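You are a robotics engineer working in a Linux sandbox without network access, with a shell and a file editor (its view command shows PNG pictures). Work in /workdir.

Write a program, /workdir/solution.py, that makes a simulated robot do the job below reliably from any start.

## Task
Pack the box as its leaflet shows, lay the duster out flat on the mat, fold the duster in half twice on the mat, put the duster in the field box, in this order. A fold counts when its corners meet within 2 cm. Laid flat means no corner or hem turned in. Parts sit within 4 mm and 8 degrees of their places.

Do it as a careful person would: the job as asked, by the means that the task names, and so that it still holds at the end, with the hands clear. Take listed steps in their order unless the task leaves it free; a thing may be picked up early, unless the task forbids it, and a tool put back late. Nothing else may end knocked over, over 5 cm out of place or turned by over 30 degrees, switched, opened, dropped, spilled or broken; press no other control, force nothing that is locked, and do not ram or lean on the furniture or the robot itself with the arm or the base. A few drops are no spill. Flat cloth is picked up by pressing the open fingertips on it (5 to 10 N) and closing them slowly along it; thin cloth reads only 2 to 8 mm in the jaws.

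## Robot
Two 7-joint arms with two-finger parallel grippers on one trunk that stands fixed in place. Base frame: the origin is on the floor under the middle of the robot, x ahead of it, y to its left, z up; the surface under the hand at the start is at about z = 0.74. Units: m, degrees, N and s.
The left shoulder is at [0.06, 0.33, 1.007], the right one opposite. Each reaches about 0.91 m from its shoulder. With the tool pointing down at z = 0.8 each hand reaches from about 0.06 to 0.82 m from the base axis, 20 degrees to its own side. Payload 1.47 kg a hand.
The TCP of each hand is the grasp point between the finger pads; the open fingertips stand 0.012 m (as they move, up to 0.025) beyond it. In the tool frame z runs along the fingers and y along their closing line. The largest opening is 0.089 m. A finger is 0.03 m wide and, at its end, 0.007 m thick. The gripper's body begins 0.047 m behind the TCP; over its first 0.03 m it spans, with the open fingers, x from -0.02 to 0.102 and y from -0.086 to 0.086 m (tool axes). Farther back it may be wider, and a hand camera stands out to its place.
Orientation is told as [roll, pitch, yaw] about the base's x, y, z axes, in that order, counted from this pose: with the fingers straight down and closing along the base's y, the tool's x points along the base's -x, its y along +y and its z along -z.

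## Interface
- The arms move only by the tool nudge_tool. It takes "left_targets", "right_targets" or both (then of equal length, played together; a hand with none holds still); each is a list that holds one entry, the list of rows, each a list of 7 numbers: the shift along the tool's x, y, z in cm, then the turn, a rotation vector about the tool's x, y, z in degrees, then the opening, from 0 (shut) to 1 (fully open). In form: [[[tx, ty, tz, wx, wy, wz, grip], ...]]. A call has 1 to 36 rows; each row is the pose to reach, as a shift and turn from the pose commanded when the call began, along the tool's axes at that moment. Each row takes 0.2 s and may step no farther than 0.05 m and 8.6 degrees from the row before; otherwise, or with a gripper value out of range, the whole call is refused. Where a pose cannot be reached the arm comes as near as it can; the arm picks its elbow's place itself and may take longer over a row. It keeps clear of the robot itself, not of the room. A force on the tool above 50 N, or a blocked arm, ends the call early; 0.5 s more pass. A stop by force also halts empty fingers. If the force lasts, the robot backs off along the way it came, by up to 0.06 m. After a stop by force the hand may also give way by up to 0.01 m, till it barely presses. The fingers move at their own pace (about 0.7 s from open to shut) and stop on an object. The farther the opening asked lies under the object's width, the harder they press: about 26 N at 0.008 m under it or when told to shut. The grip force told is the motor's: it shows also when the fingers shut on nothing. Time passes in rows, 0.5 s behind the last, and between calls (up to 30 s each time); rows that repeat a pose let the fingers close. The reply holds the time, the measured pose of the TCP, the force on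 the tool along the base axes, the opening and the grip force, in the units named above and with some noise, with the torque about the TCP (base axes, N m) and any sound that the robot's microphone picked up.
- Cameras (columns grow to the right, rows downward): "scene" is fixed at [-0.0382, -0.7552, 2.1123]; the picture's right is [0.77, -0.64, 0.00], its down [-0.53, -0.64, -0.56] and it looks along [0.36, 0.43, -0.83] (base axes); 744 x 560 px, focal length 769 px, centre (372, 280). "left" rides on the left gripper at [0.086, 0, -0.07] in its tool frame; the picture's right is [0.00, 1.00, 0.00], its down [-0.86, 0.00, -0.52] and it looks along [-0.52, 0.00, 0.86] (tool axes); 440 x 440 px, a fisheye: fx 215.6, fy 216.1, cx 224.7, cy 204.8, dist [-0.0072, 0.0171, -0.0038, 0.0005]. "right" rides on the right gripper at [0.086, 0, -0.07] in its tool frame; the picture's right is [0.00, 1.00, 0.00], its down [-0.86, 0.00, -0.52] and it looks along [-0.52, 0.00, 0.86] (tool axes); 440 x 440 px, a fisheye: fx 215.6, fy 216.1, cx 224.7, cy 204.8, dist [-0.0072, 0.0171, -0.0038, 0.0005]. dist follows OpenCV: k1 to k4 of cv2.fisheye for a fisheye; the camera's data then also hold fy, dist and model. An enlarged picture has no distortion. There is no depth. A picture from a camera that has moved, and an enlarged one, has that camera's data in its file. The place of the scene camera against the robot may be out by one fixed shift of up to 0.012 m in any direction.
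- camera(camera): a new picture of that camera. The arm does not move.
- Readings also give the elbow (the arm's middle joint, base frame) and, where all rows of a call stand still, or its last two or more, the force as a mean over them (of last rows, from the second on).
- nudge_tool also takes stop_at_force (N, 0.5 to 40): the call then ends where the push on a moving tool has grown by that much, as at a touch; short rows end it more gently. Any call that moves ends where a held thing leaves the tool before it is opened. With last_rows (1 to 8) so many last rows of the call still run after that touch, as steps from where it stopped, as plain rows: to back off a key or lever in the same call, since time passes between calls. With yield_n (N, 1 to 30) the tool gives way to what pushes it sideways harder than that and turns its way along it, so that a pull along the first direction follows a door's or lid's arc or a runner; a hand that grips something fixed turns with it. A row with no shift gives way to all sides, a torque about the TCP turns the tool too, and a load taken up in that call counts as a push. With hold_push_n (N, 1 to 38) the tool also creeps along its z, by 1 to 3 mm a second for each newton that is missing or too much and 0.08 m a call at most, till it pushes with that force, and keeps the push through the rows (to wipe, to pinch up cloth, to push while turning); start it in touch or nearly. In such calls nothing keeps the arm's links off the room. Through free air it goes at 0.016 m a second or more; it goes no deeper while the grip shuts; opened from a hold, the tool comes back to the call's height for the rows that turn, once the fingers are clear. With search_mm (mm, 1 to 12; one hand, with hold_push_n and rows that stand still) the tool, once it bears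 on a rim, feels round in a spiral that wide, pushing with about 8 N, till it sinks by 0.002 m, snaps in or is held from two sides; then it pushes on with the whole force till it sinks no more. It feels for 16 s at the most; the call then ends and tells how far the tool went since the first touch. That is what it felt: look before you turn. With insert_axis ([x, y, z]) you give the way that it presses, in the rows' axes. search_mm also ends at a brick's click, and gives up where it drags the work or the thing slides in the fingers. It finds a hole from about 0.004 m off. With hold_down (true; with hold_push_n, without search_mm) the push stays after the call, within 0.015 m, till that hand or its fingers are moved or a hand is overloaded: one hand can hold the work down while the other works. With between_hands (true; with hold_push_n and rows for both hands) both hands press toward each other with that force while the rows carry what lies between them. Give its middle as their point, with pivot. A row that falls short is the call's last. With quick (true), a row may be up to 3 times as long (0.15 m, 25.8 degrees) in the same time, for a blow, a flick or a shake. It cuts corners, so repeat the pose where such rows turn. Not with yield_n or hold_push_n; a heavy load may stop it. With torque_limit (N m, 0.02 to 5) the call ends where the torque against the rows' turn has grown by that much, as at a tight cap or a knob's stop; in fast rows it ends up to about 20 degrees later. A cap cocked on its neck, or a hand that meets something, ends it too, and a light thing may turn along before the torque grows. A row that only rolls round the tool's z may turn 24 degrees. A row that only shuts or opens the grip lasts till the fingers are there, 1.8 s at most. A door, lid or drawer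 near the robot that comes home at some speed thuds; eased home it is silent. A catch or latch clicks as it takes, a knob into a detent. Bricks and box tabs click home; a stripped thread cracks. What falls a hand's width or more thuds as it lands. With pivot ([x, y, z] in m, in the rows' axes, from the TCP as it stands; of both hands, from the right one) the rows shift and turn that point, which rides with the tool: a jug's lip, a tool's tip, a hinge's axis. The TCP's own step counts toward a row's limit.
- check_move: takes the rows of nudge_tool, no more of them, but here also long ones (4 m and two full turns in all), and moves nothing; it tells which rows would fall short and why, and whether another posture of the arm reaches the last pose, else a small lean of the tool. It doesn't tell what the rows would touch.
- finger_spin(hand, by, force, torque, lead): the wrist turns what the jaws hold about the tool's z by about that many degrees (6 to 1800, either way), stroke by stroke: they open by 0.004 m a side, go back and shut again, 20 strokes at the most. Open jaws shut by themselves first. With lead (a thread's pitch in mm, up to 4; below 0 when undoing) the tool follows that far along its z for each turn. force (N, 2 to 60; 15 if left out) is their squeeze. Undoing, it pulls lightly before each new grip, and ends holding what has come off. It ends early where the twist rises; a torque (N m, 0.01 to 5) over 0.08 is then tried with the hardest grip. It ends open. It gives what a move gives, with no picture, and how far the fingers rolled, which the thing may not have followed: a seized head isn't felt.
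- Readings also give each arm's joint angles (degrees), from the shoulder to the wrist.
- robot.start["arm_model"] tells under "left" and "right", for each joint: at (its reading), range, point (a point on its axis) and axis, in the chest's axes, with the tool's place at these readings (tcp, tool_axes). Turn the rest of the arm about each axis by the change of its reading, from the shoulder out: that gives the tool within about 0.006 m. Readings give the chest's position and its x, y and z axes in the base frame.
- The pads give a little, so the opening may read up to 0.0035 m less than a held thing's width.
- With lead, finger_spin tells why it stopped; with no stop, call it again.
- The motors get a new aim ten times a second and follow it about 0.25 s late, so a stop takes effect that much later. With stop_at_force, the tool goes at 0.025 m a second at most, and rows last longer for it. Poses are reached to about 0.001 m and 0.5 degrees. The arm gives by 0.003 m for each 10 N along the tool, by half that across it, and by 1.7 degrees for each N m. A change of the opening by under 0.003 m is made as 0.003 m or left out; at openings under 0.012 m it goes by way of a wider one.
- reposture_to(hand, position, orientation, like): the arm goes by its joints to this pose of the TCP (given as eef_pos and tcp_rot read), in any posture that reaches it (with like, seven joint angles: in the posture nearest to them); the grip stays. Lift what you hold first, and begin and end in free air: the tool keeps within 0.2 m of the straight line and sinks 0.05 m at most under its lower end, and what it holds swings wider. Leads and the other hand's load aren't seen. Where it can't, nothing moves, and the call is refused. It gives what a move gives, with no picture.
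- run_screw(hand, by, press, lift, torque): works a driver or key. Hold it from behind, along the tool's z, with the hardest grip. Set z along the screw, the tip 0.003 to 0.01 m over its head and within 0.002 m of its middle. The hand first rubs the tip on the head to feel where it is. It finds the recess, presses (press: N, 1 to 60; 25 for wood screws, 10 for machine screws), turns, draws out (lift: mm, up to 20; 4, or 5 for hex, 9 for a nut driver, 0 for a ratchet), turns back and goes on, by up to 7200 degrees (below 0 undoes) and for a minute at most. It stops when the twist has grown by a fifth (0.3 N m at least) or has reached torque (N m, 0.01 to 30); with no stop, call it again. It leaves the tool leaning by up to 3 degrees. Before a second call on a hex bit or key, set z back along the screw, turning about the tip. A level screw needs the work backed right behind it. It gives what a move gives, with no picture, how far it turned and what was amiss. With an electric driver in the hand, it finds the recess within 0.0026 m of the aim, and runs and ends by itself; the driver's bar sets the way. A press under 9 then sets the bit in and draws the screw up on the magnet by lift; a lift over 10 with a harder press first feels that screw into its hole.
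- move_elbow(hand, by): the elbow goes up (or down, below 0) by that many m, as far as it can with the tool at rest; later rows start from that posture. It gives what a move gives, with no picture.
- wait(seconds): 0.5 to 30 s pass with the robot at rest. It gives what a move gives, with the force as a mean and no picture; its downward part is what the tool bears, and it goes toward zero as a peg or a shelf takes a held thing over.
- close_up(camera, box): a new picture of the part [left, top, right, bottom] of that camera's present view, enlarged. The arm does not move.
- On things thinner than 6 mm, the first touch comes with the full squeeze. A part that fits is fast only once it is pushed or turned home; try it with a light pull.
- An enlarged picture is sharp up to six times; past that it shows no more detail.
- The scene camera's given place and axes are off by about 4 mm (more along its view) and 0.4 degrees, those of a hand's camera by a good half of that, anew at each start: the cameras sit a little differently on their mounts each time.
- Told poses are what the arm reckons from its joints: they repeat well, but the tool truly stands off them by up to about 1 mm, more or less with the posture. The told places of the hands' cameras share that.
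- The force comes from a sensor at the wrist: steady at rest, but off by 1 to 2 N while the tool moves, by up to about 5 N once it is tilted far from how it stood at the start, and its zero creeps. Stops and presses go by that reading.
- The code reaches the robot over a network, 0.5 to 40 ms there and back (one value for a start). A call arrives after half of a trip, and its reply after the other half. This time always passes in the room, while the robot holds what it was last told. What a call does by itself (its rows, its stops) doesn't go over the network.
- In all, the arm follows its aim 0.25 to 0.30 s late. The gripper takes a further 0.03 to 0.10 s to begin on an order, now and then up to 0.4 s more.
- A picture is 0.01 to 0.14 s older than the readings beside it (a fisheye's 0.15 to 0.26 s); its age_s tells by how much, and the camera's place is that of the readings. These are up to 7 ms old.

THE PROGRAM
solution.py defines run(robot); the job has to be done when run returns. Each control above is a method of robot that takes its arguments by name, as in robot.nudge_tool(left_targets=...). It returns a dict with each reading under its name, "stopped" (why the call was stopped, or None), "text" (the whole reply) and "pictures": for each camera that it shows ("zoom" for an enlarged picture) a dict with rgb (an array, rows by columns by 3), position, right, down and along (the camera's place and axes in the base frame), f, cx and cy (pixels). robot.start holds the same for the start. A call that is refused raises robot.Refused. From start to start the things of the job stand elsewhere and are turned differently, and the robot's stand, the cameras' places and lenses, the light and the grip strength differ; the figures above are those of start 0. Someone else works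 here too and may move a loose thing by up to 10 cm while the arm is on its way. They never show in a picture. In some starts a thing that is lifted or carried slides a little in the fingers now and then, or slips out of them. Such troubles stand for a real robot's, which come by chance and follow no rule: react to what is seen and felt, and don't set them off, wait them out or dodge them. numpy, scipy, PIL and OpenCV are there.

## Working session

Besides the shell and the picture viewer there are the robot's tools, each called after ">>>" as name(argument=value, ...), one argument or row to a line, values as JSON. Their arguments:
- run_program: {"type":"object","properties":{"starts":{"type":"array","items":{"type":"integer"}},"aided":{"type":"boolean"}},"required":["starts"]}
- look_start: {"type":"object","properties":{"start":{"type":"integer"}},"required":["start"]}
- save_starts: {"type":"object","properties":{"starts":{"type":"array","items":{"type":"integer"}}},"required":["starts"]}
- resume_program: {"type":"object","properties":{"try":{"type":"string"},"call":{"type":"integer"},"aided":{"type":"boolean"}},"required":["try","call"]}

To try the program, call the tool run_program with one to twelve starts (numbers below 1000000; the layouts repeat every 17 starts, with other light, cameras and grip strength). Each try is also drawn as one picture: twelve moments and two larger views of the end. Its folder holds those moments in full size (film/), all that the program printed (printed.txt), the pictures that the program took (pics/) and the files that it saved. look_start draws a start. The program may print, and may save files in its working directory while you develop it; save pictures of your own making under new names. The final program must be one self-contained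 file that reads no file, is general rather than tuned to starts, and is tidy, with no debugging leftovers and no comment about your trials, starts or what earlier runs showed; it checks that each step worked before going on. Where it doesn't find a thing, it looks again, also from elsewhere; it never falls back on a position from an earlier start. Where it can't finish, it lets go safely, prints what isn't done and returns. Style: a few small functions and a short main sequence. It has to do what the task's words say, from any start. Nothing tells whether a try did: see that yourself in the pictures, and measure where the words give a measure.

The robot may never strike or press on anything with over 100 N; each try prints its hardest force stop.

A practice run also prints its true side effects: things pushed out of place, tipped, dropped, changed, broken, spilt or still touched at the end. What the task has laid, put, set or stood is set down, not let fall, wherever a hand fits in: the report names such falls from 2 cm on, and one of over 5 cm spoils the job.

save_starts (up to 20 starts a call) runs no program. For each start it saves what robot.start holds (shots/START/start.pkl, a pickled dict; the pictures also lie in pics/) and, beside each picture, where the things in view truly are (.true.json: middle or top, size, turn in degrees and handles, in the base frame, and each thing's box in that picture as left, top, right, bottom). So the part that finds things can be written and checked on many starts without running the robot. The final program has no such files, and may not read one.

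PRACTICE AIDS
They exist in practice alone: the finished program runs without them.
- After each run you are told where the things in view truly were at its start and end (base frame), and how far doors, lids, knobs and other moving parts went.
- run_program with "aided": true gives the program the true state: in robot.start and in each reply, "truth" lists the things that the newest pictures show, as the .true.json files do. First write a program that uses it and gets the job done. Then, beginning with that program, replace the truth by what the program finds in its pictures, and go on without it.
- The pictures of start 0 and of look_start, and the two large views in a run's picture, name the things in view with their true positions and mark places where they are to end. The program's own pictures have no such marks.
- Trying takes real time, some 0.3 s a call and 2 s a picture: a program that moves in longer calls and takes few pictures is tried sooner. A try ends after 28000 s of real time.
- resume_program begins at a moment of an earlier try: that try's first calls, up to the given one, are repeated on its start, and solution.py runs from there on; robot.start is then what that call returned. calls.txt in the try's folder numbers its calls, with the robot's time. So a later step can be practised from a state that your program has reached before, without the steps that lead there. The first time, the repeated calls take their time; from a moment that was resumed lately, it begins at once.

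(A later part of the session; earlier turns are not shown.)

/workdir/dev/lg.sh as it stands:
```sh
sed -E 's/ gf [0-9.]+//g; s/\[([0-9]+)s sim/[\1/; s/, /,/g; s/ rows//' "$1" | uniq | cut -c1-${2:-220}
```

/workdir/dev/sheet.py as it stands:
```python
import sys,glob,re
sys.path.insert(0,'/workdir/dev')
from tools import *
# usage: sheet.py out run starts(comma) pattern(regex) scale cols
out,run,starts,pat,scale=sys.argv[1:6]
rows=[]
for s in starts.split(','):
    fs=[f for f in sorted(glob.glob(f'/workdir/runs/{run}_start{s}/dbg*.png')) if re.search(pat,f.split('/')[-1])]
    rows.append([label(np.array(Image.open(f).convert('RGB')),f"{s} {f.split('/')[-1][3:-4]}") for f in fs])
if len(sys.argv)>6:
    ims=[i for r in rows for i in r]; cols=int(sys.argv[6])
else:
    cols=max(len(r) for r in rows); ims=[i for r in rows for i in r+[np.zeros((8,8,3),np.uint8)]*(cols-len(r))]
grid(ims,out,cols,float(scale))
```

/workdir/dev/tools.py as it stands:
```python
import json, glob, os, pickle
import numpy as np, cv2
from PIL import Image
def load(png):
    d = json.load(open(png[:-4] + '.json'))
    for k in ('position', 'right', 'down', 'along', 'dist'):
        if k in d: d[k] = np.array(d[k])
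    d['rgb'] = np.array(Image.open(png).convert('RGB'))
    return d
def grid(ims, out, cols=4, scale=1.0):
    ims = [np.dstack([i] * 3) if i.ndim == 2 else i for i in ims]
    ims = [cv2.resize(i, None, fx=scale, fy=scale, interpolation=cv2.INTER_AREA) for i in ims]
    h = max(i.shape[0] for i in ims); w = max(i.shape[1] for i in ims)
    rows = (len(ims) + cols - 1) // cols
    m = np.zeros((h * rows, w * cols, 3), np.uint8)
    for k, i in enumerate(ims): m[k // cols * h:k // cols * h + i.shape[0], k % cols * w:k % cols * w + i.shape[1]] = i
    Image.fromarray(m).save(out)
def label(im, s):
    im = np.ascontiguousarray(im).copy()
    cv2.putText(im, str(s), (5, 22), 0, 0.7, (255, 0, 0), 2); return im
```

>>> run_program(
  starts=[0,1,2,3,4,5,6,7,8,9,10,11],
  aided=true,
)

```text
start 0: the program ran to its end; ended at 196 s after 123 calls; force stops 0; side effects: none; picture: runs/019_start0/film.png
truly, at the start (base frame, m): flight pack middle [0.559, -0.413, 0.795], turned 65.0 degrees; flight pack middle [0.641, -0.461, 0.795], turned 174.0 degrees; glue bottle middle [0.597, -0.539, 0.791], turned -156.0 degrees; propeller tube middle [0.635, -0.395, 0.807], turned -169.0 degrees; cell checker middle [0.542, -0.545, 0.778], turned 3.0 degrees; duster middle [0.694, 0.086, 0.761], its own corners [[0.65, 0.173, 0.741], [0.605, 0.092, 0.754], [0.756, -0.012, 0.8], [0.741, 0.162, 0.745]], 17% lying open; mat top [0.482, 0.024, 0.74], turned -90.0 degrees; field box top [0.343, -0.421, 0.746], turned -90.0 degrees; charging chart middle [0.243, -0.764, 0.873], turned 0.0 degrees; field box middle [0.375, -0.421, 0.763], turned -90.0 degrees
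truly, at the end (base frame, m): flight pack middle [0.559, -0.413, 0.795], turned 65.0 degrees; flight pack middle [0.641, -0.461, 0.795], turned 174.0 degrees; glue bottle middle [0.597, -0.539, 0.791], turned -156.0 degrees; propeller tube middle [0.635, -0.395, 0.807], turned -169.0 degrees; cell checker middle [0.542, -0.545, 0.778], turned 3.0 degrees; duster middle [0.408, 0.047, 0.741], its own corners [[0.243, 0.253, 0.741], [0.554, 0.248, 0.76], [0.572, -0.16, 0.741], [0.254, -0.165, 0.742]], 100% lying open; mat top [0.482, 0.024, 0.74], turned -90.0 degrees; field box top [0.343, -0.421, 0.746], turned -90.0 degrees; field box middle [0.375, -0.421, 0.763], turned -90.0 degrees; field box leaflet middle [0.807, -0.334, 0.873], turned -98.0 degrees; carton of clevises middle [0.937, 0.116, 1.224], turned -93.0 degrees

start 1: the program ran to its end; ended at 108 s after 65 calls; force stops 0; side effects: none; picture: runs/019_start1/film.png
truly, at the start (base frame, m): flight pack middle [0.572, -0.334, 0.795], turned -120.0 degrees; flight pack middle [0.675, -0.358, 0.795], turned 35.0 degrees; glue bottle middle [0.562, -0.432, 0.791], turned 102.0 degrees; propeller tube middle [0.646, -0.458, 0.807], turned 151.0 degrees; cell checker middle [0.619, -0.533, 0.778], turned 120.0 degrees; duster middle [0.592, 0.066, 0.761], its own corners [[0.542, 0.159, 0.741], [0.497, 0.099, 0.747], [0.696, -0.058, 0.741], [0.589, 0.12, 0.749]], 20% lying open; mat top [0.482, 0.024, 0.74], turned -90.0 degrees; field box top [0.343, -0.421, 0.746], turned -90.0 degrees; charging chart middle [0.243, -0.764, 0.873], turned 0.0 degrees; field box middle [0.375, -0.421, 0.763], turned -90.0 degrees
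truly, at the end (base frame, m): flight pack middle [0.572, -0.334, 0.795], turned -120.0 degrees; flight pack middle [0.675, -0.358, 0.795], turned 35.0 degrees; glue bottle middle [0.562, -0.432, 0.791], turned 102.0 degrees; propeller tube middle [0.646, -0.458, 0.807], turned 151.0 degrees; cell checker middle [0.619, -0.533, 0.778], turned 120.0 degrees; duster middle [0.572, 0.098, 0.745], its own corners [[0.4, 0.289, 0.741], [0.658, 0.226, 0.741], [0.654, -0.144, 0.762], [0.552, 0.127, 0.741]], 44% lying open; mat top [0.482, 0.024, 0.74], turned -90.0 degrees; field box top [0.343, -0.421, 0.746], turned -90.0 degrees; field box middle [0.375, -0.421, 0.763], turned -90.0 degrees; field box leaflet middle [0.831, -0.359, 0.873], turned -97.0 degrees

start 2: the program ran to its end; ended at 102 s after 60 calls; force stops 0; side effects: pit cloth is still touched; picture: runs/019_start2/film.png
truly, at the start (base frame, m): flight pack middle [0.556, -0.217, 0.795], turned -31.0 degrees; flight pack middle [0.603, -0.375, 0.795], turned -69.0 degrees; glue bottle middle [0.565, -0.317, 0.791], turned 136.0 degrees; propeller tube middle [0.665, -0.21, 0.807], turned 82.0 degrees; cell checker middle [0.558, -0.449, 0.778], turned 124.0 degrees; duster middle [0.619, 0.193, 0.762], its own corners [[0.566, 0.287, 0.741], [0.531, 0.225, 0.753], [0.707, 0.058, 0.744], [0.609, 0.256, 0.763]], 20% lying open; mat top [0.482, 0.124, 0.74], turned -90.0 degrees; field box top [0.343, -0.321, 0.746], turned -90.0 degrees; charging chart middle [0.243, -0.664, 0.873], turned 0.0 degrees; field box middle [0.375, -0.321, 0.763], turned -90.0 degrees
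truly, at the end (base frame, m): flight pack middle [0.556, -0.217, 0.795], turned -31.0 degrees; flight pack middle [0.603, -0.375, 0.795], turned -69.0 degrees; glue bottle middle [0.565, -0.317, 0.791], turned 136.0 degrees; propeller tube middle [0.665, -0.21, 0.807], turned 82.0 degrees; cell checker middle [0.558, -0.449, 0.778], turned 124.0 degrees; duster middle [0.65, 0.214, 0.84], its own corners [[0.667, 0.355, 0.812], [0.636, 0.264, 1.036], [0.592, 0.097, 0.741], [0.632, 0.056, 0.741]], 18% lying open; mat top [0.482, 0.124, 0.74], turned -90.0 degrees; field box top [0.343, -0.321, 0.746], turned -90.0 degrees; carton of clevises middle [0.937, 0.216, 1.224], turned -93.0 degrees; carton of straps middle [0.937, -0.188, 1.228], turned -88.0 degrees; field box leaflet middle [0.846, -0.245, 0.873], turned -85.0 degrees; teal t-shirt middle [0.881, 0.214, 0.779], its own corners (two of the hem, then the upper outer ends) [[0.8, 0.219, 0.746], [0.876, 0.237, 0.745], [0.897, 0.115, 0.745], [0.82, 0.287, 0.747]], the middle of its top edge [0.973, 0.161, 0.746], 17% lying open; carton of bands middle [0.937, -0.295, 1.225], turned -92.0 degrees; laundry tub middle [0.872, 0.204, 0.782], turned -90.0 degrees
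EXC <run_path>.Trouble: the duster slipped

start 3: the program ran to its end; ended at 187 s after 122 calls; force stops 0; side effects: none; picture: runs/019_start3/film.png
truly, at the start (base frame, m): flight pack middle [0.554, -0.442, 0.795], turned -119.0 degrees; flight pack middle [0.633, -0.552, 0.795], turned -25.0 degrees; glue bottle middle [0.626, -0.492, 0.791], turned 41.0 degrees; propeller tube middle [0.604, -0.364, 0.807], turned 176.0 degrees; cell checker middle [0.622, -0.287, 0.778], turned -72.0 degrees; duster middle [0.666, 0.005, 0.762], its own corners [[0.605, 0.087, 0.741], [0.569, 0.022, 0.747], [0.776, -0.113, 0.746], [0.716, 0.078, 0.741]], 19% lying open; mat top [0.482, 0.024, 0.74], turned -90.0 degrees; field box top [0.344, -0.421, 0.746], turned -90.0 degrees; charging chart middle [0.243, -0.764, 0.873], turned 0.0 degrees; field box middle [0.375, -0.421, 0.763], turned -90.0 degrees; folded teal t-shirt middle [0.378, 0.461, 0.771], turned -89.0 degrees
truly, at the end (base frame, m): flight pack middle [0.554, -0.442, 0.795], turned -119.0 degrees; flight pack middle [0.633, -0.552, 0.795], turned -25.0 degrees; glue bottle middle [0.626, -0.492, 0.791], turned 41.0 degrees; propeller tube middle [0.604, -0.364, 0.807], turned 176.0 degrees; cell checker middle [0.622, -0.287, 0.778], turned -72.0 degrees; duster middle [0.408, 0.048, 0.741], its own corners [[0.25, 0.255, 0.753], [0.56, 0.253, 0.757], [0.569, -0.159, 0.741], [0.261, -0.151, 0.76]], 100% lying open; mat top [0.482, 0.024, 0.74], turned -90.0 degrees; field box top [0.344, -0.421, 0.746], turned -90.0 degrees; field box middle [0.375, -0.421, 0.763], turned -90.0 degrees

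start 4: the program ran to its end; ended at 160 s after 99 calls; force stops 0; side effects: none; picture: runs/019_start4/film.png
truly, at the start (base frame, m): flight pack middle [0.573, -0.399, 0.795], turned -76.0 degrees; flight pack middle [0.629, -0.392, 0.795], turned -90.0 degrees; glue bottle middle [0.649, -0.498, 0.791], turned 60.0 degrees; propeller tube middle [0.657, -0.307, 0.807], turned -171.0 degrees; cell checker middle [0.582, -0.488, 0.778], turned 131.0 degrees; duster middle [0.688, 0.021, 0.763], its own corners [[0.624, 0.107, 0.741], [0.597, 0.017, 0.748], [0.799, -0.068, 0.741], [0.64, 0.078, 0.784]], 18% lying open; mat top [0.482, 0.024, 0.74], turned -90.0 degrees; field box top [0.343, -0.421, 0.746], turned -90.0 degrees; field box middle [0.375, -0.421, 0.763], turned -90.0 degrees; field box leaflet middle [0.861, -0.318, 0.873], turned -95.0 degrees; teal t-shirt middle [0.881, 0.114, 0.779], its own corners (two of the hem, then the upper outer ends) [[0.8, 0.119, 0.746], [0.876, 0.137, 0.745], [0.897, 0.015, 0.745], [0.82, 0.187, 0.747]], the middle of its top edge [0.973, 0.061, 0.746], 17% lying open; laundry tub middle [0.872, 0.104, 0.782], turned -90.0 degrees; folded teal t-shirt middle [0.378, 0.461, 0.771], turned -89.0 degrees; folded teal t-shirt middle [0.376, 0.453, 0.75], turned -91.0 degrees
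truly, at the end (base frame, m): flight pack middle [0.573, -0.399, 0.795], turned -76.0 degrees; flight pack middle [0.629, -0.392, 0.795], turned -90.0 degrees; glue bottle middle [0.649, -0.498, 0.791], turned 60.0 degrees; propeller tube middle [0.657, -0.307, 0.807], turned -171.0 degrees; cell checker middle [0.582, -0.488, 0.778], turned 131.0 degrees; duster middle [0.381, 0.01, 0.743], its own corners [[0.279, 0.208, 0.746], [0.308, -0.074, 0.75], [0.527, -0.188, 0.754], [0.564, 0.087, 0.742]], 81% lying open; mat top [0.482, 0.024, 0.74], turned -90.0 degrees; field box top [0.343, -0.421, 0.746], turned -90.0 degrees; field box middle [0.375, -0.421, 0.763], turned -90.0 degrees

start 5: the program ran to its end; ended at 169 s after 111 calls; force stops 0; side effects: none; picture: runs/019_start5/film.png
truly, at the start (base frame, m): flight pack middle [0.581, -0.298, 0.795], turned -87.0 degrees; flight pack middle [0.652, -0.301, 0.795], turned -133.0 degrees; glue bottle middle [0.556, -0.403, 0.791], turned -24.0 degrees; propeller tube middle [0.652, -0.373, 0.807], turned -107.0 degrees; cell checker middle [0.589, -0.534, 0.778], turned 133.0 degrees; duster middle [0.691, 0.079, 0.762], its own corners [[0.655, 0.162, 0.741], [0.601, 0.102, 0.741], [0.737, -0.06, 0.741], [0.664, 0.11, 0.79]], 17% lying open; mat top [0.482, 0.024, 0.74], turned -90.0 degrees; field box top [0.343, -0.421, 0.746], turned -90.0 degrees; field box middle [0.375, -0.421, 0.763], turned -90.0 degrees; field box leaflet middle [0.847, -0.354, 0.873], turned -98.0 degrees
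truly, at the end (base frame, m): flight pack middle [0.581, -0.298, 0.795], turned -87.0 degrees; flight pack middle [0.652, -0.301, 0.795], turned -133.0 degrees; glue bottle middle [0.556, -0.403, 0.791], turned -24.0 degrees; propeller tube middle [0.652, -0.373, 0.807], turned -107.0 degrees; cell checker middle [0.589, -0.534, 0.778], turned 133.0 degrees; duster middle [0.514, 0.036, 0.741], its own corners [[0.671, 0.247, 0.741], [0.369, 0.225, 0.741], [0.359, -0.177, 0.745], [0.675, -0.166, 0.741]], 99% lying open; mat top [0.482, 0.024, 0.74], turned -90.0 degrees; field box top [0.343, -0.421, 0.746], turned -90.0 degrees; field box middle [0.375, -0.421, 0.763], turned -90.0 degrees

start 6: the program ran to its end; ended at 118 s after 65 calls; force stops 0; side effects: none; picture: runs/019_start6/film.png
truly, at the start (base frame, m): flight pack middle [0.563, -0.31, 0.795], turned 49.0 degrees; flight pack middle [0.556, -0.393, 0.795], turned 65.0 degrees; glue bottle middle [0.686, -0.542, 0.791], turned -160.0 degrees; propeller tube middle [0.649, -0.461, 0.807], turned 117.0 degrees; cell checker middle [0.677, -0.316, 0.778], turned -128.0 degrees; duster middle [0.652, 0.01, 0.763], its own corners [[0.598, 0.089, 0.741], [0.559, 0.022, 0.747], [0.758, -0.084, 0.763], [0.623, 0.066, 0.781]], 18% lying open; mat top [0.482, 0.024, 0.74], turned -90.0 degrees; field box top [0.343, -0.421, 0.746], turned -90.0 degrees; charging chart middle [0.243, -0.764, 0.873], turned 0.0 degrees; field box middle [0.375, -0.421, 0.763], turned -90.0 degrees
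truly, at the end (base frame, m): flight pack middle [0.563, -0.31, 0.795], turned 49.0 degrees; flight pack middle [0.556, -0.393, 0.795], turned 65.0 degrees; glue bottle middle [0.686, -0.542, 0.791], turned -160.0 degrees; propeller tube middle [0.649, -0.461, 0.807], turned 117.0 degrees; cell checker middle [0.677, -0.316, 0.778], turned -128.0 degrees; duster middle [0.568, 0.096, 0.744], its own corners [[0.392, 0.288, 0.76], [0.661, 0.224, 0.749], [0.642, -0.151, 0.754], [0.568, 0.136, 0.741]], 45% lying open; mat top [0.482, 0.024, 0.74], turned -90.0 degrees; field box top [0.343, -0.421, 0.746], turned -90.0 degrees; field box middle [0.375, -0.421, 0.763], turned -90.0 degrees; carton of clevises middle [0.937, 0.116, 1.224], turned -93.0 degrees

start 7: the program ran to its end; ended at 212 s after 139 calls; force stops 0; side effects: none; picture: runs/019_start7/film.png
truly, at the start (base frame, m): flight pack middle [0.472, -0.585, 0.795], turned -90.0 degrees; flight pack middle [0.597, -0.318, 0.795], turned 163.0 degrees; glue bottle middle [0.671, -0.346, 0.791], turned 14.0 degrees; propeller tube middle [0.554, -0.459, 0.807], turned 107.0 degrees; cell checker middle [0.664, -0.404, 0.778], turned 81.0 degrees; duster middle [0.58, 0.056, 0.76], its own corners [[0.527, 0.15, 0.741], [0.481, 0.082, 0.748], [0.683, -0.082, 0.741], [0.572, 0.126, 0.747]], 20% lying open; mat top [0.482, 0.024, 0.74], turned -90.0 degrees; field box top [0.343, -0.421, 0.746], turned -90.0 degrees; charging chart middle [0.243, -0.764, 0.873], turned 0.0 degrees; field box middle [0.375, -0.421, 0.763], turned -90.0 degrees
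truly, at the end (base frame, m): flight pack middle [0.472, -0.585, 0.795], turned -90.0 degrees; flight pack middle [0.597, -0.318, 0.795], turned 163.0 degrees; glue bottle middle [0.671, -0.346, 0.791], turned 14.0 degrees; propeller tube middle [0.554, -0.459, 0.807], turned 107.0 degrees; cell checker middle [0.664, -0.404, 0.778], turned 81.0 degrees; duster middle [0.402, 0.032, 0.741], its own corners [[0.246, 0.245, 0.741], [0.558, 0.231, 0.758], [0.557, -0.181, 0.743], [0.241, -0.17, 0.75]], 100% lying open; mat top [0.482, 0.024, 0.74], turned -90.0 degrees; field box top [0.343, -0.421, 0.746], turned -90.0 degrees; field box middle [0.375, -0.421, 0.763], turned -90.0 degrees

start 8: the program ran to its end; ended at 201 s after 129 calls; force stops 0; side effects: none; picture: runs/019_start8/film.png
truly, at the start (base frame, m): flight pack middle [0.686, -0.327, 0.795], turned -131.0 degrees; flight pack middle [0.547, -0.287, 0.795], turned 8.0 degrees; glue bottle middle [0.567, -0.233, 0.791], turned 123.0 degrees; propeller tube middle [0.64, -0.191, 0.807], turned -92.0 degrees; cell checker middle [0.679, -0.441, 0.778], turned 87.0 degrees; duster middle [0.673, 0.103, 0.763], its own corners [[0.62, 0.199, 0.741], [0.57, 0.119, 0.751], [0.777, 0.001, 0.741], [0.668, 0.119, 0.791]], 17% lying open; mat top [0.482, 0.124, 0.74], turned -90.0 degrees; field box top [0.343, -0.321, 0.746], turned -90.0 degrees; charging chart middle [0.243, -0.664, 0.873], turned 0.0 degrees; teal t-shirt middle [0.881, 0.214, 0.779], its own corners (two of the hem, then the upper outer ends) [[0.8, 0.219, 0.746], [0.876, 0.237, 0.745], [0.897, 0.115, 0.745], [0.82, 0.287, 0.747]], the middle of its top edge [0.973, 0.161, 0.746], 17% lying open;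 laundry tub middle [0.872, 0.204, 0.782], turned -90.0 degrees; field box middle [0.375, -0.321, 0.763], turned -90.0 degrees; folded teal t-shirt middle [0.378, 0.561, 0.771], turned -89.0 degrees; folded teal t-shirt middle [0.376, 0.553, 0.75], turned -91.0 degrees; carton of clevises middle [0.937, 0.216, 1.224], turned -93.0 degrees; carton of hinges middle [0.937, 0.305, 1.239], turned -91.0 degrees
truly, at the end (base frame, m): flight pack middle [0.686, -0.327, 0.795], turned -131.0 degrees; flight pack middle [0.547, -0.287, 0.795], turned 8.0 degrees; glue bottle middle [0.567, -0.233, 0.791], turned 123.0 degrees; propeller tube middle [0.64, -0.191, 0.807], turned -92.0 degrees; cell checker middle [0.679, -0.441, 0.778], turned 87.0 degrees; duster middle [0.537, 0.098, 0.741], its own corners [[0.67, 0.288, 0.747], [0.379, 0.302, 0.741], [0.385, -0.116, 0.741], [0.675, -0.074, 0.747]], 97% lying open; mat top [0.482, 0.124, 0.74], turned -90.0 degrees; field box top [0.343, -0.321, 0.746], turned -90.0 degrees; field box middle [0.375, -0.321, 0.763], turned -90.0 degrees

start 9: the program ran to its end; ended at 202 s after 122 calls; force stops 0; side effects: none; picture: runs/019_start9/film.png
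truly, at the start (base frame, m): flight pack middle [0.635, -0.551, 0.795], turned 59.0 degrees; flight pack middle [0.504, -0.59, 0.795], turned -6.0 degrees; glue bottle middle [0.565, -0.504, 0.791], turned -115.0 degrees; propeller tube middle [0.555, -0.348, 0.807], turned 18.0 degrees; cell checker middle [0.601, -0.406, 0.778], turned 90.0 degrees; duster middle [0.575, 0.004, 0.76], its own corners [[0.536, 0.104, 0.741], [0.478, 0.043, 0.741], [0.647, -0.127, 0.741], [0.701, 0.019, 0.741]], 22% lying open; mat top [0.482, 0.024, 0.74], turned -90.0 degrees; field box top [0.343, -0.421, 0.746], turned -90.0 degrees; charging chart middle [0.243, -0.764, 0.873], turned 0.0 degrees; field box middle [0.375, -0.421, 0.763], turned -90.0 degrees
truly, at the end (base frame, m): flight pack middle [0.635, -0.551, 0.795], turned 59.0 degrees; flight pack middle [0.504, -0.59, 0.795], turned -6.0 degrees; glue bottle middle [0.565, -0.504, 0.791], turned -115.0 degrees; propeller tube middle [0.555, -0.348, 0.807], turned 18.0 degrees; cell checker middle [0.601, -0.406, 0.778], turned 90.0 degrees; duster middle [0.375, 0.022, 0.741], its own corners [[0.547, 0.221, 0.744], [0.238, 0.233, 0.741], [0.204, -0.175, 0.741], [0.517, -0.196, 0.741]], 100% lying open; mat top [0.482, 0.024, 0.74], turned -90.0 degrees; field box top [0.343, -0.421, 0.746], turned -90.0 degrees; field box middle [0.375, -0.421, 0.763], turned -90.0 degrees

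start 10: the program ran to its end; ended at 236 s after 151 calls; force stops 0; side effects: none; picture: runs/019_start10/film.png
truly, at the start (base frame, m): flight pack middle [0.562, -0.365, 0.795], turned 36.0 degrees; flight pack middle [0.653, -0.39, 0.795], turned -30.0 degrees; glue bottle middle [0.546, -0.492, 0.791], turned 172.0 degrees; propeller tube middle [0.584, -0.287, 0.807], turned -164.0 degrees; cell checker middle [0.676, -0.285, 0.778], turned 1.0 degrees; duster middle [0.607, 0.083, 0.761], its own corners [[0.535, 0.173, 0.741], [0.513, 0.097, 0.752], [0.699, -0.016, 0.741], [0.605, 0.16, 0.762]], 20% lying open; mat top [0.482, 0.074, 0.74], turned -90.0 degrees; field box top [0.343, -0.371, 0.746], turned -90.0 degrees; field box middle [0.375, -0.371, 0.763], turned -90.0 degrees; field box leaflet middle [0.858, -0.288, 0.873], turned -93.0 degrees
truly, at the end (base frame, m): flight pack middle [0.562, -0.365, 0.795], turned 36.0 degrees; flight pack middle [0.653, -0.39, 0.795], turned -30.0 degrees; glue bottle middle [0.546, -0.492, 0.791], turned 172.0 degrees; propeller tube middle [0.584, -0.287, 0.807], turned -164.0 degrees; cell checker middle [0.676, -0.285, 0.778], turned 1.0 degrees; duster middle [0.414, 0.04, 0.742], its own corners [[0.604, 0.213, 0.754], [0.598, -0.072, 0.742], [0.219, -0.134, 0.741], [0.272, 0.123, 0.741]], 96% lying open; mat top [0.482, 0.074, 0.74], turned -90.0 degrees; field box top [0.337, -0.4, 0.746], turned -88.0 degrees; field box middle [0.369, -0.399, 0.763], turned -88.0 degrees

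start 11: the program ran to its end; ended at 109 s after 60 calls; force stops 0; side effects: pit cloth is still touched; picture: runs/019_start11/film.png
truly, at the start (base frame, m): flight pack middle [0.565, -0.413, 0.795], turned 140.0 degrees; flight pack middle [0.63, -0.5, 0.795], turned -115.0 degrees; glue bottle middle [0.603, -0.306, 0.791], turned 177.0 degrees; propeller tube middle [0.642, -0.443, 0.807], turned 72.0 degrees; cell checker middle [0.551, -0.535, 0.778], turned -132.0 degrees; duster middle [0.612, 0.044, 0.761], its own corners [[0.545, 0.13, 0.741], [0.513, 0.06, 0.741], [0.718, -0.068, 0.751], [0.62, 0.104, 0.741]], 19% lying open; mat top [0.482, 0.024, 0.74], turned -90.0 degrees; field box top [0.343, -0.421, 0.746], turned -90.0 degrees; charging chart middle [0.243, -0.764, 0.873], turned 0.0 degrees; field box middle [0.375, -0.421, 0.763], turned -90.0 degrees
truly, at the end (base frame, m): flight pack middle [0.565, -0.413, 0.795], turned 140.0 degrees; flight pack middle [0.63, -0.5, 0.795], turned -115.0 degrees; glue bottle middle [0.603, -0.306, 0.791], turned 177.0 degrees; propeller tube middle [0.642, -0.443, 0.807], turned 72.0 degrees; cell checker middle [0.551, -0.535, 0.778], turned -132.0 degrees; duster middle [0.65, 0.157, 0.843], its own corners [[0.697, 0.358, 0.82], [0.639, 0.225, 1.036], [0.552, 0.076, 0.741], [0.659, -0.025, 0.741]], 22% lying open; mat top [0.482, 0.024, 0.74], turned -90.0 degrees; field box top [0.343, -0.421, 0.746], turned -90.0 degrees; carton of collets middle [0.937, -0.178, 1.234], turned -93.0 degrees; carton of hinges middle [0.937, 0.205, 1.239], turned -91.0 degrees; carton of spinners middle [0.937, -0.076, 1.238], turned -88.0 degrees; carton of clevises middle [0.937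, 0.116, 1.224], turned -93.0 degrees; carton of wheels middle [0.937, 0.31, 1.236], turned -88.0 degrees; field box leaflet middle [0.815, -0.303, 0.873], turned -87.0 degrees; carton of straps middle [0.937, -0.288, 1.228], turned -88.0 degrees; carton of horns middle [0.937, 0.02, 1.236], turned -90.0 degrees
EXC <run_path>.Trouble: the duster slipped
```

```bash
cd /workdir; cat > dev/sum.sh <<'E'
# usage: sum.sh run
for d in $(ls -d runs/$1_start* | sort -t t -k3 -n); do echo "== ${d##*start}: $(grep -E '^(FLAT|TROUBLE|STAGE|hang|widths|REPORT|VARIANT)' $d/log.txt | sed -E "s/widths //; s/'left': /L/; s/'right': /R/; s/0\.00([0-9]+)/\1/g; s/FLAT\? /@F/; s/REPORT /@/; s/STAGE /@/; s/VARIANT /V/; s/share //; s/, /,/g; s/hang (0\.[0-9]{2}).*/h\1/; s/TROUBLE/!!/; s/[{}]//g" | tr '\n' ' ' | sed 's/@/\n  /g')"; done | cut -c1-220
E
bash dev/sum.sh 019; python3 dev/sheet.py tmp/m.png 019 0,3,9,7,5,8 'pass1|mode|ironed' 0.62 5
```

```text
== 0: V0 L65 h0.35 R2 h0.44 L2 R25 
  pass1 0.995 0.98 top 0.755 gaps [4,18,9,3] true [7,6,1,-2] L25,R2 
  mode0 0.998 0.97 top 0.757 gaps [2,11,20,10] true [4,9,21,-3] 
  ironed 1.036 1.0 top 0.75 gaps [4,2,10,1] true [0,-1,15,4] L2,R2 
  mode1 1.016 1.0 top 0.757 gaps [17,3,0,1] true [21,2,0,3] 
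  ironed 1.025 1.0 top 0.76 gaps [7,0,3,1] true [6,4,1,2] 
== 1: V1 L65 h0.33 R24 h0.42 L2 h0.49 R2 L24 
  pass1 0.436 0.44 top 0.762 gaps [15,17,37,267] true [17,15,49,310] 
== 2: V2 L87 h0.36 R32 h0.49 L23 R23 
  pass1 0.942 0.93 top 0.765 gaps [31,16,7,5] true [44,19,0,0] L23,R2 
== 3: V0 L84 h0.33 R76 h0.43 L43 R24 
  pass1 0.883 0.88 top 0.763 gaps [51,26,4,6] true [75,19,0,-2] L32,R19 
  mode0 0.979 0.97 top 0.753 gaps [8,12,22,11] true [4,12,25,19] 
  ironed 1.009 0.99 top 0.748 gaps [1,4,16,4] true [4,4,23,14] L19,R24 
  mode1 1.006 1.0 top 0.759 gaps [21,7,1,1] true [21,5,4,11] 
  ironed 1.008 1.0 top 0.76 gaps [4,3,2,3] true [0,-3,4,8] 
== 4: V1 L84 h0.28 R2 h0.44 L0.0 L24 R24 
  pass1 0.902 0.89 top 0.766 gaps [38,15,48,3] true [53,5,68,-3] L27,R2 
  mode1 0.839 0.82 top 0.757 gaps [36,1,27,101] true [36,0,46,171] L24,R4 
  mode2 0.836 0.81 top 0.763 gaps [34,1,42,100] true [43,4,65,169] 
== 5: V2 L53 h0.50 R24 L19 
  pass1 0.914 0.9 top 0.764 gaps [12,23,8,46] true [6,16,1,78] L29,R31 
  mode2 0.929 0.92 top 0.765 gaps [8,19,36,32] true [-1,21,42,76] 
  ironed 0.984 0.96 top 0.753 gaps [3,1,27,14] true [-3,0,31,10] L19,R67 
  mode0 0.988 0.97 top 0.754 gaps [13,7,22,10] true [4,4,14,4] 
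  ironed 1.023 0.99 top 0.749 gaps [1,3,20,2] true [1,3,13,8] 
== 6: V0 L59 h0.38 R51 h0.42 L19 h0.50 R16 L19 
  pass1 0.442 0.45 top 0.761 gaps [13,20,28,265] true [10,20,35,312] 
== 7: V1 L99 h0.35 R99 h0.48 L07 L24 R24 
  pass1 0.968 0.98 top 0.757 gaps [5,26,10,5] true [-3,26,1,-1] L24,R2 
  mode1 0.938 0.96 top 0.76 gaps [9,9,8,35] true [5,6,-1,33] 
  ironed 0.992 1.0 top 0.758 gaps [7,1,1,3] true [4,5,-2,-2] L0.0,R24 L48 
  mode2 0.994 0.99 top 0.758 gaps [8,2,9,3] true [1,2,0,-4] 
  ironed 1.004 1.0 top 0.758 gaps [7,1,0,1] true [0,3,0,-3] 
== 8: V2 L7 h0.38 R19 h0.49 L19 R26 
  pass1 0.82 0.82 top 0.767 gaps [51,19,77,4] true [74,14,94,4] L29,R0.0 R19 
  mode2 0.978 0.96 top 0.762 gaps [3,21,39,10] true [-3,30,51,10] 
  ironed 1.011 0.99 top 0.749 gaps [0,18,3,5] true [-1,27,-5,3] L19,R26 
  mode0 0.979 0.97 top 0.757 gaps [32,28,7,4] true [34,34,0,1] 
  ironed 0.983 0.97 top 0.753 gaps [17,31,7,4] true [18,32,4,-2] 
== 9: V0 R76 h0.44 L19 h0.52 R19 L24 
  pass1 0.993 0.97 top 0.754 gaps [17,3,3,12] true [10,4,-1,5] L19,R24 
  mode0 0.995 0.98 top 0.751 gaps [15,3,7,16] true [8,3,-2,13] 
  ironed 1.015 1.0 top 0.747 gaps [3,0,2,2] true [-2,-3,5,0] L24,R19 
  mode1 0.983 0.97 top 0.754 gaps [1,17,10,1] true [-1,13,0,2] 
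  ironed 1.023 1.0 top 0.749 gaps [1,4,4,2] true [5,1,-3,4] 
== 10: V1 L6 h0.35 R25 h0.42 L75 h0.44 R15 R25 L25 
  pass1 0.888 0.89 top 0.756 gaps [23,11,10,102] true [26,4,-2,136] L25,R4 
  mode1 0.884 0.89 top 0.762 gaps [13,98,35,10] true [10,143,54,-2] 
  ironed 0.883 0.89 top 0.762 gaps [11,101,35,6] true [8,148,55,3] L2,R0.0 R25 
  mode2 0.931 0.94 top 0.757 gaps [4,30,68,23] true [0,42,96,17] 
  ironed 0.949 0.96 top 0.754 gaps [4,27,60,6] true [-2,36,89,1] 
== 11: V2 L64 h0.35 R16 h0.54 L2 R24 
  pass1 0.997 0.98 top 0.752 gaps [2,12,8,3] true [3,11,2,4] L24,R2 
```

View /workdir/tmp/m.png

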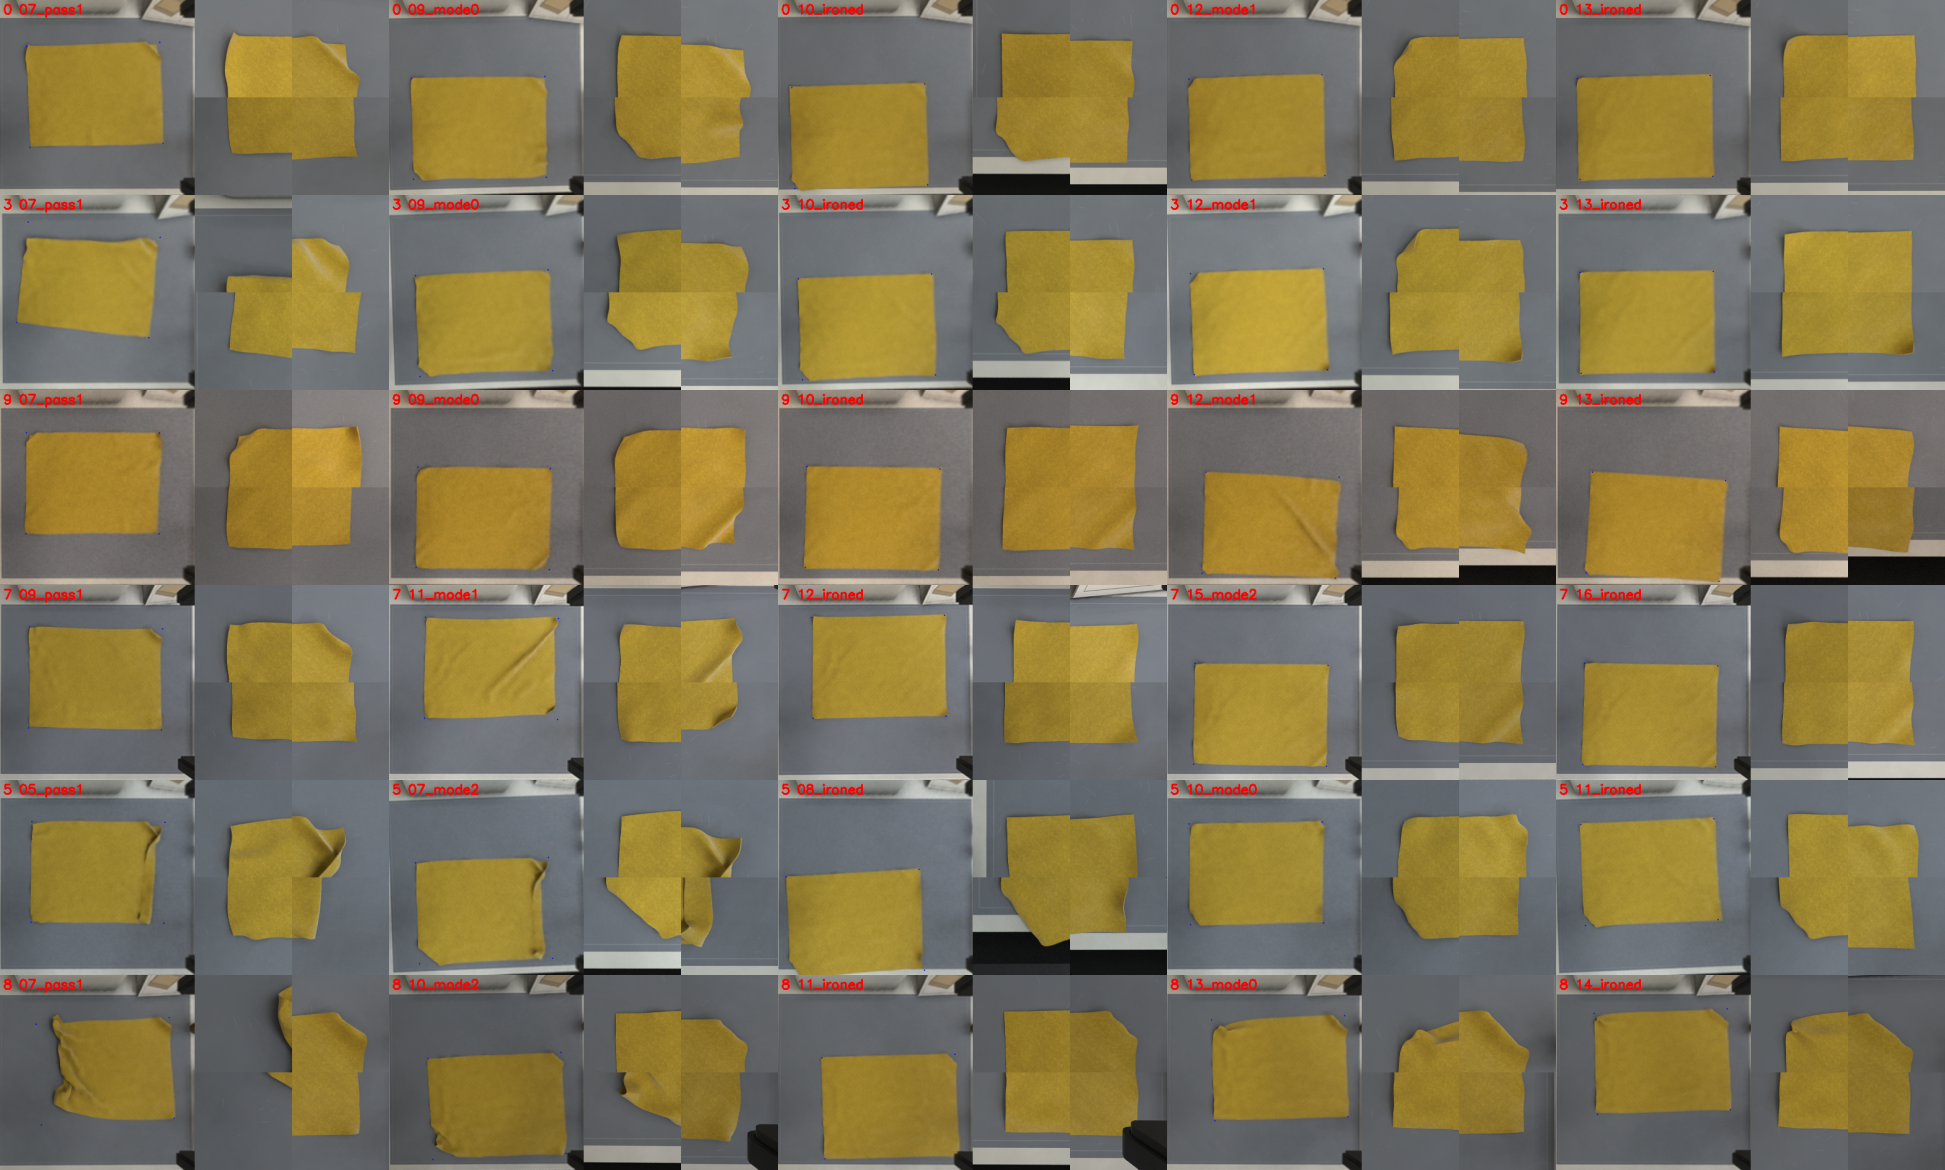

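```bash
cd /workdir; python3 dev/sheet.py tmp/m1.png 019 1,6,4,10,0,3,9,11 'W' 0.33 8;  python3 dev/sheet.py tmp/m2.png 019 1,6,4,10 'pass1|mode|ironed' 0.6 5; python3 - <<'E'
from PIL import Image
a,b=Image.open('/workdir/tmp/m1.png'),Image.open('/workdir/tmp/m2.png')
m=Image.new('RGB',(max(a.width,b.width),a.height+b.height)); m.paste(a,(0,0)); m.paste(b,(0,a.height)); m.save('/workdir/tmp/m.png')
E
bash dev/lg.sh runs/019_start11/log.txt 200 | grep -B7 -m1 Traceback; bash dev/lg.sh runs/019_start2/log.txt 200 | grep -B7 -m1 Traceback; grep drape runs/019_start{0,3,9,7}/log.txt | cut -c1-120
```

```text
  [523 101.5] 4 l [0.3799,0.2174,0.7661] [0.1,-0.1,46.6] F [-1.2,0.5,6.7] w 0.0335 | r [0.3859,-0.1423,0.766] [0.1,-0.4,-43.2] F [-0.7,0.1,4.9] w 0.034
  [534 103.9] 9 l [0.3924,0.2064,0.7661] [-0.2,-0.2,46.7] F [-1.0,1.1,4.9] w 0.0024 | r [0.3972,-0.1306,0.7661] [0.1,-0.5,-43.3] F [-1.8,-2.2,8.1] w 0.002
widths {'left': 0.0024,'right': 0.002}
  [549 106.7] 11 l [0.6464,0.1833,1.075] [0.2,0.5,45.1] F [0.0,0.0,-0.3] w 0.0024 | r [0.6449,-0.1046,1.0759] [1.8,-0.4,-44.7] F [-0.1,0.0,-0.3] w 0.002
  [560 109.2] 13 l [0.6456,0.2194,1.0781] [0.3,0.0,45.0] F [0.0,0.2,-0.5] w 0.0024 | r [0.6446,-0.1379,1.0789] [0.8,-0.3,-45.0] F [0.0,0.1,0.1] w 0.0
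  NOTE ["stopped in row 10 (left hand): the force on the tool changed by as much as was asked; the commanded pose now lies on the row's line,as far along as t"]
short {'left': (array([ 0.646, 0.219, 1.078,45.   ,-0.212, 0.212, 0.   ]),array([ 0.645, 0.244, 1.079,45.   , 0.   , 0.   , 0.   ])),'right': (array([  0.645, -0.138,  1.079,315.002,  0.778,  0.354,  
Traceback (most recent call last):
widths {'left': 0.0023,'right': 0.002}
  [562 100.4] 10 l [0.6454,0.2293,1.0767] [0.1,-0.1,45.0] F [-0.2,0.2,0.4] w 0.0023 | r [0.6447,-0.0613,1.0758] [3.7,-1.2,-44.8] F [-0.3,-0.2,-0.3] w 0.0017
  [572 102.2] 12 l [0.6445,0.2606,1.0782] [0.0,-0.1,45.0] F [-0.4,0.3,0.1] w 0.0023 | r [0.6447,-0.0933,1.0782] [2.2,-0.4,-44.9] F [0.0,-0.4,-0.1] w 0.0
  NOTE ['stopped in row 7 (right hand): the held thing left the tool; the commanded pose is now the measured one']
short {'left': (array([ 0.644, 0.261, 1.078,45.   , 0.071, 0.071, 0.   ]),array([ 0.645, 0.289, 1.079,45.   , 0.   , 0.   , 0.   ])),'right': (array([  0.645, -0.093,  1.078,315.108,  1.836,  1.276,  
Traceback (most recent call last):
runs/019_start0/log.txt:drape 0.45200009782607653 0.40700000000000036 {'left': 0.002, 'right': 0.002}
runs/019_start0/log.txt:drape 0.36070005424463936 0.35136444043186843 {'left': 0.0015, 'right': 0.0025}
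runs/019_start0/log.txt:drape 0.3603000135758889 0.35287347590885887 {'left': 0.0025, 'right': 0.002}
runs/019_start0/log.txt:drape 0.3690002122015318 0.3647495716241488 {'left': 0.002, 'right': 0.0015}
runs/019_start3/log.txt:drape 0.4131000474946542 0.40100000000000036 {'left': 0.0024, 'right': 0.0019}
runs/019_start3/log.txt:drape 0.3707003300764339 0.3471645863275804 {'left': 0.0024, 'right': 0.0024}
runs/019_start3/log.txt:drape 0.36020012221616654 0.3530618925910866 {'left': 0.0032, 'right': 0.0019}
runs/019_start3/log.txt:drape 0.3604004885990245 0.3612356848374756 {'left': 0.0019, 'right': 0.0024}
runs/019_start9/log.txt:drape 0.488 0.49300000000000044 {'left': 0.0019, 'right': 0.0016}
runs/019_start9/log.txt:drape 0.3642006582476715 0.3490682454764397 {'left': 0.0024, 'right': 0.0016}
runs/019_start9/log.txt:drape 0.3570000547945164 0.34801060328673894 {'left': 0.0019, 'right': 0.0024}
runs/019_start9/log.txt:drape 0.3640002150537013 0.3612268539297709 {'left': 0.0024, 'right': 0.0019}
runs/019_start7/log.txt:drape 0.4449001766394003 0.4450000000000004 {'left': 0.0024, 'right': 0.0037}
runs/019_start7/log.txt:drape 0.3612004875403065 0.3440995786106109 {'left': 0.0024, 'right': 0.0024}
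runs/019_start7/log.txt:drape 0.3562011120246614 0.3517076769136551 {'left': 0.0024, 'right': 0.002}
runs/019_start7/log.txt:drape 0.3585004911320038 0.349034912293885 {'left': 0.002, 'right': 0.0024}
```

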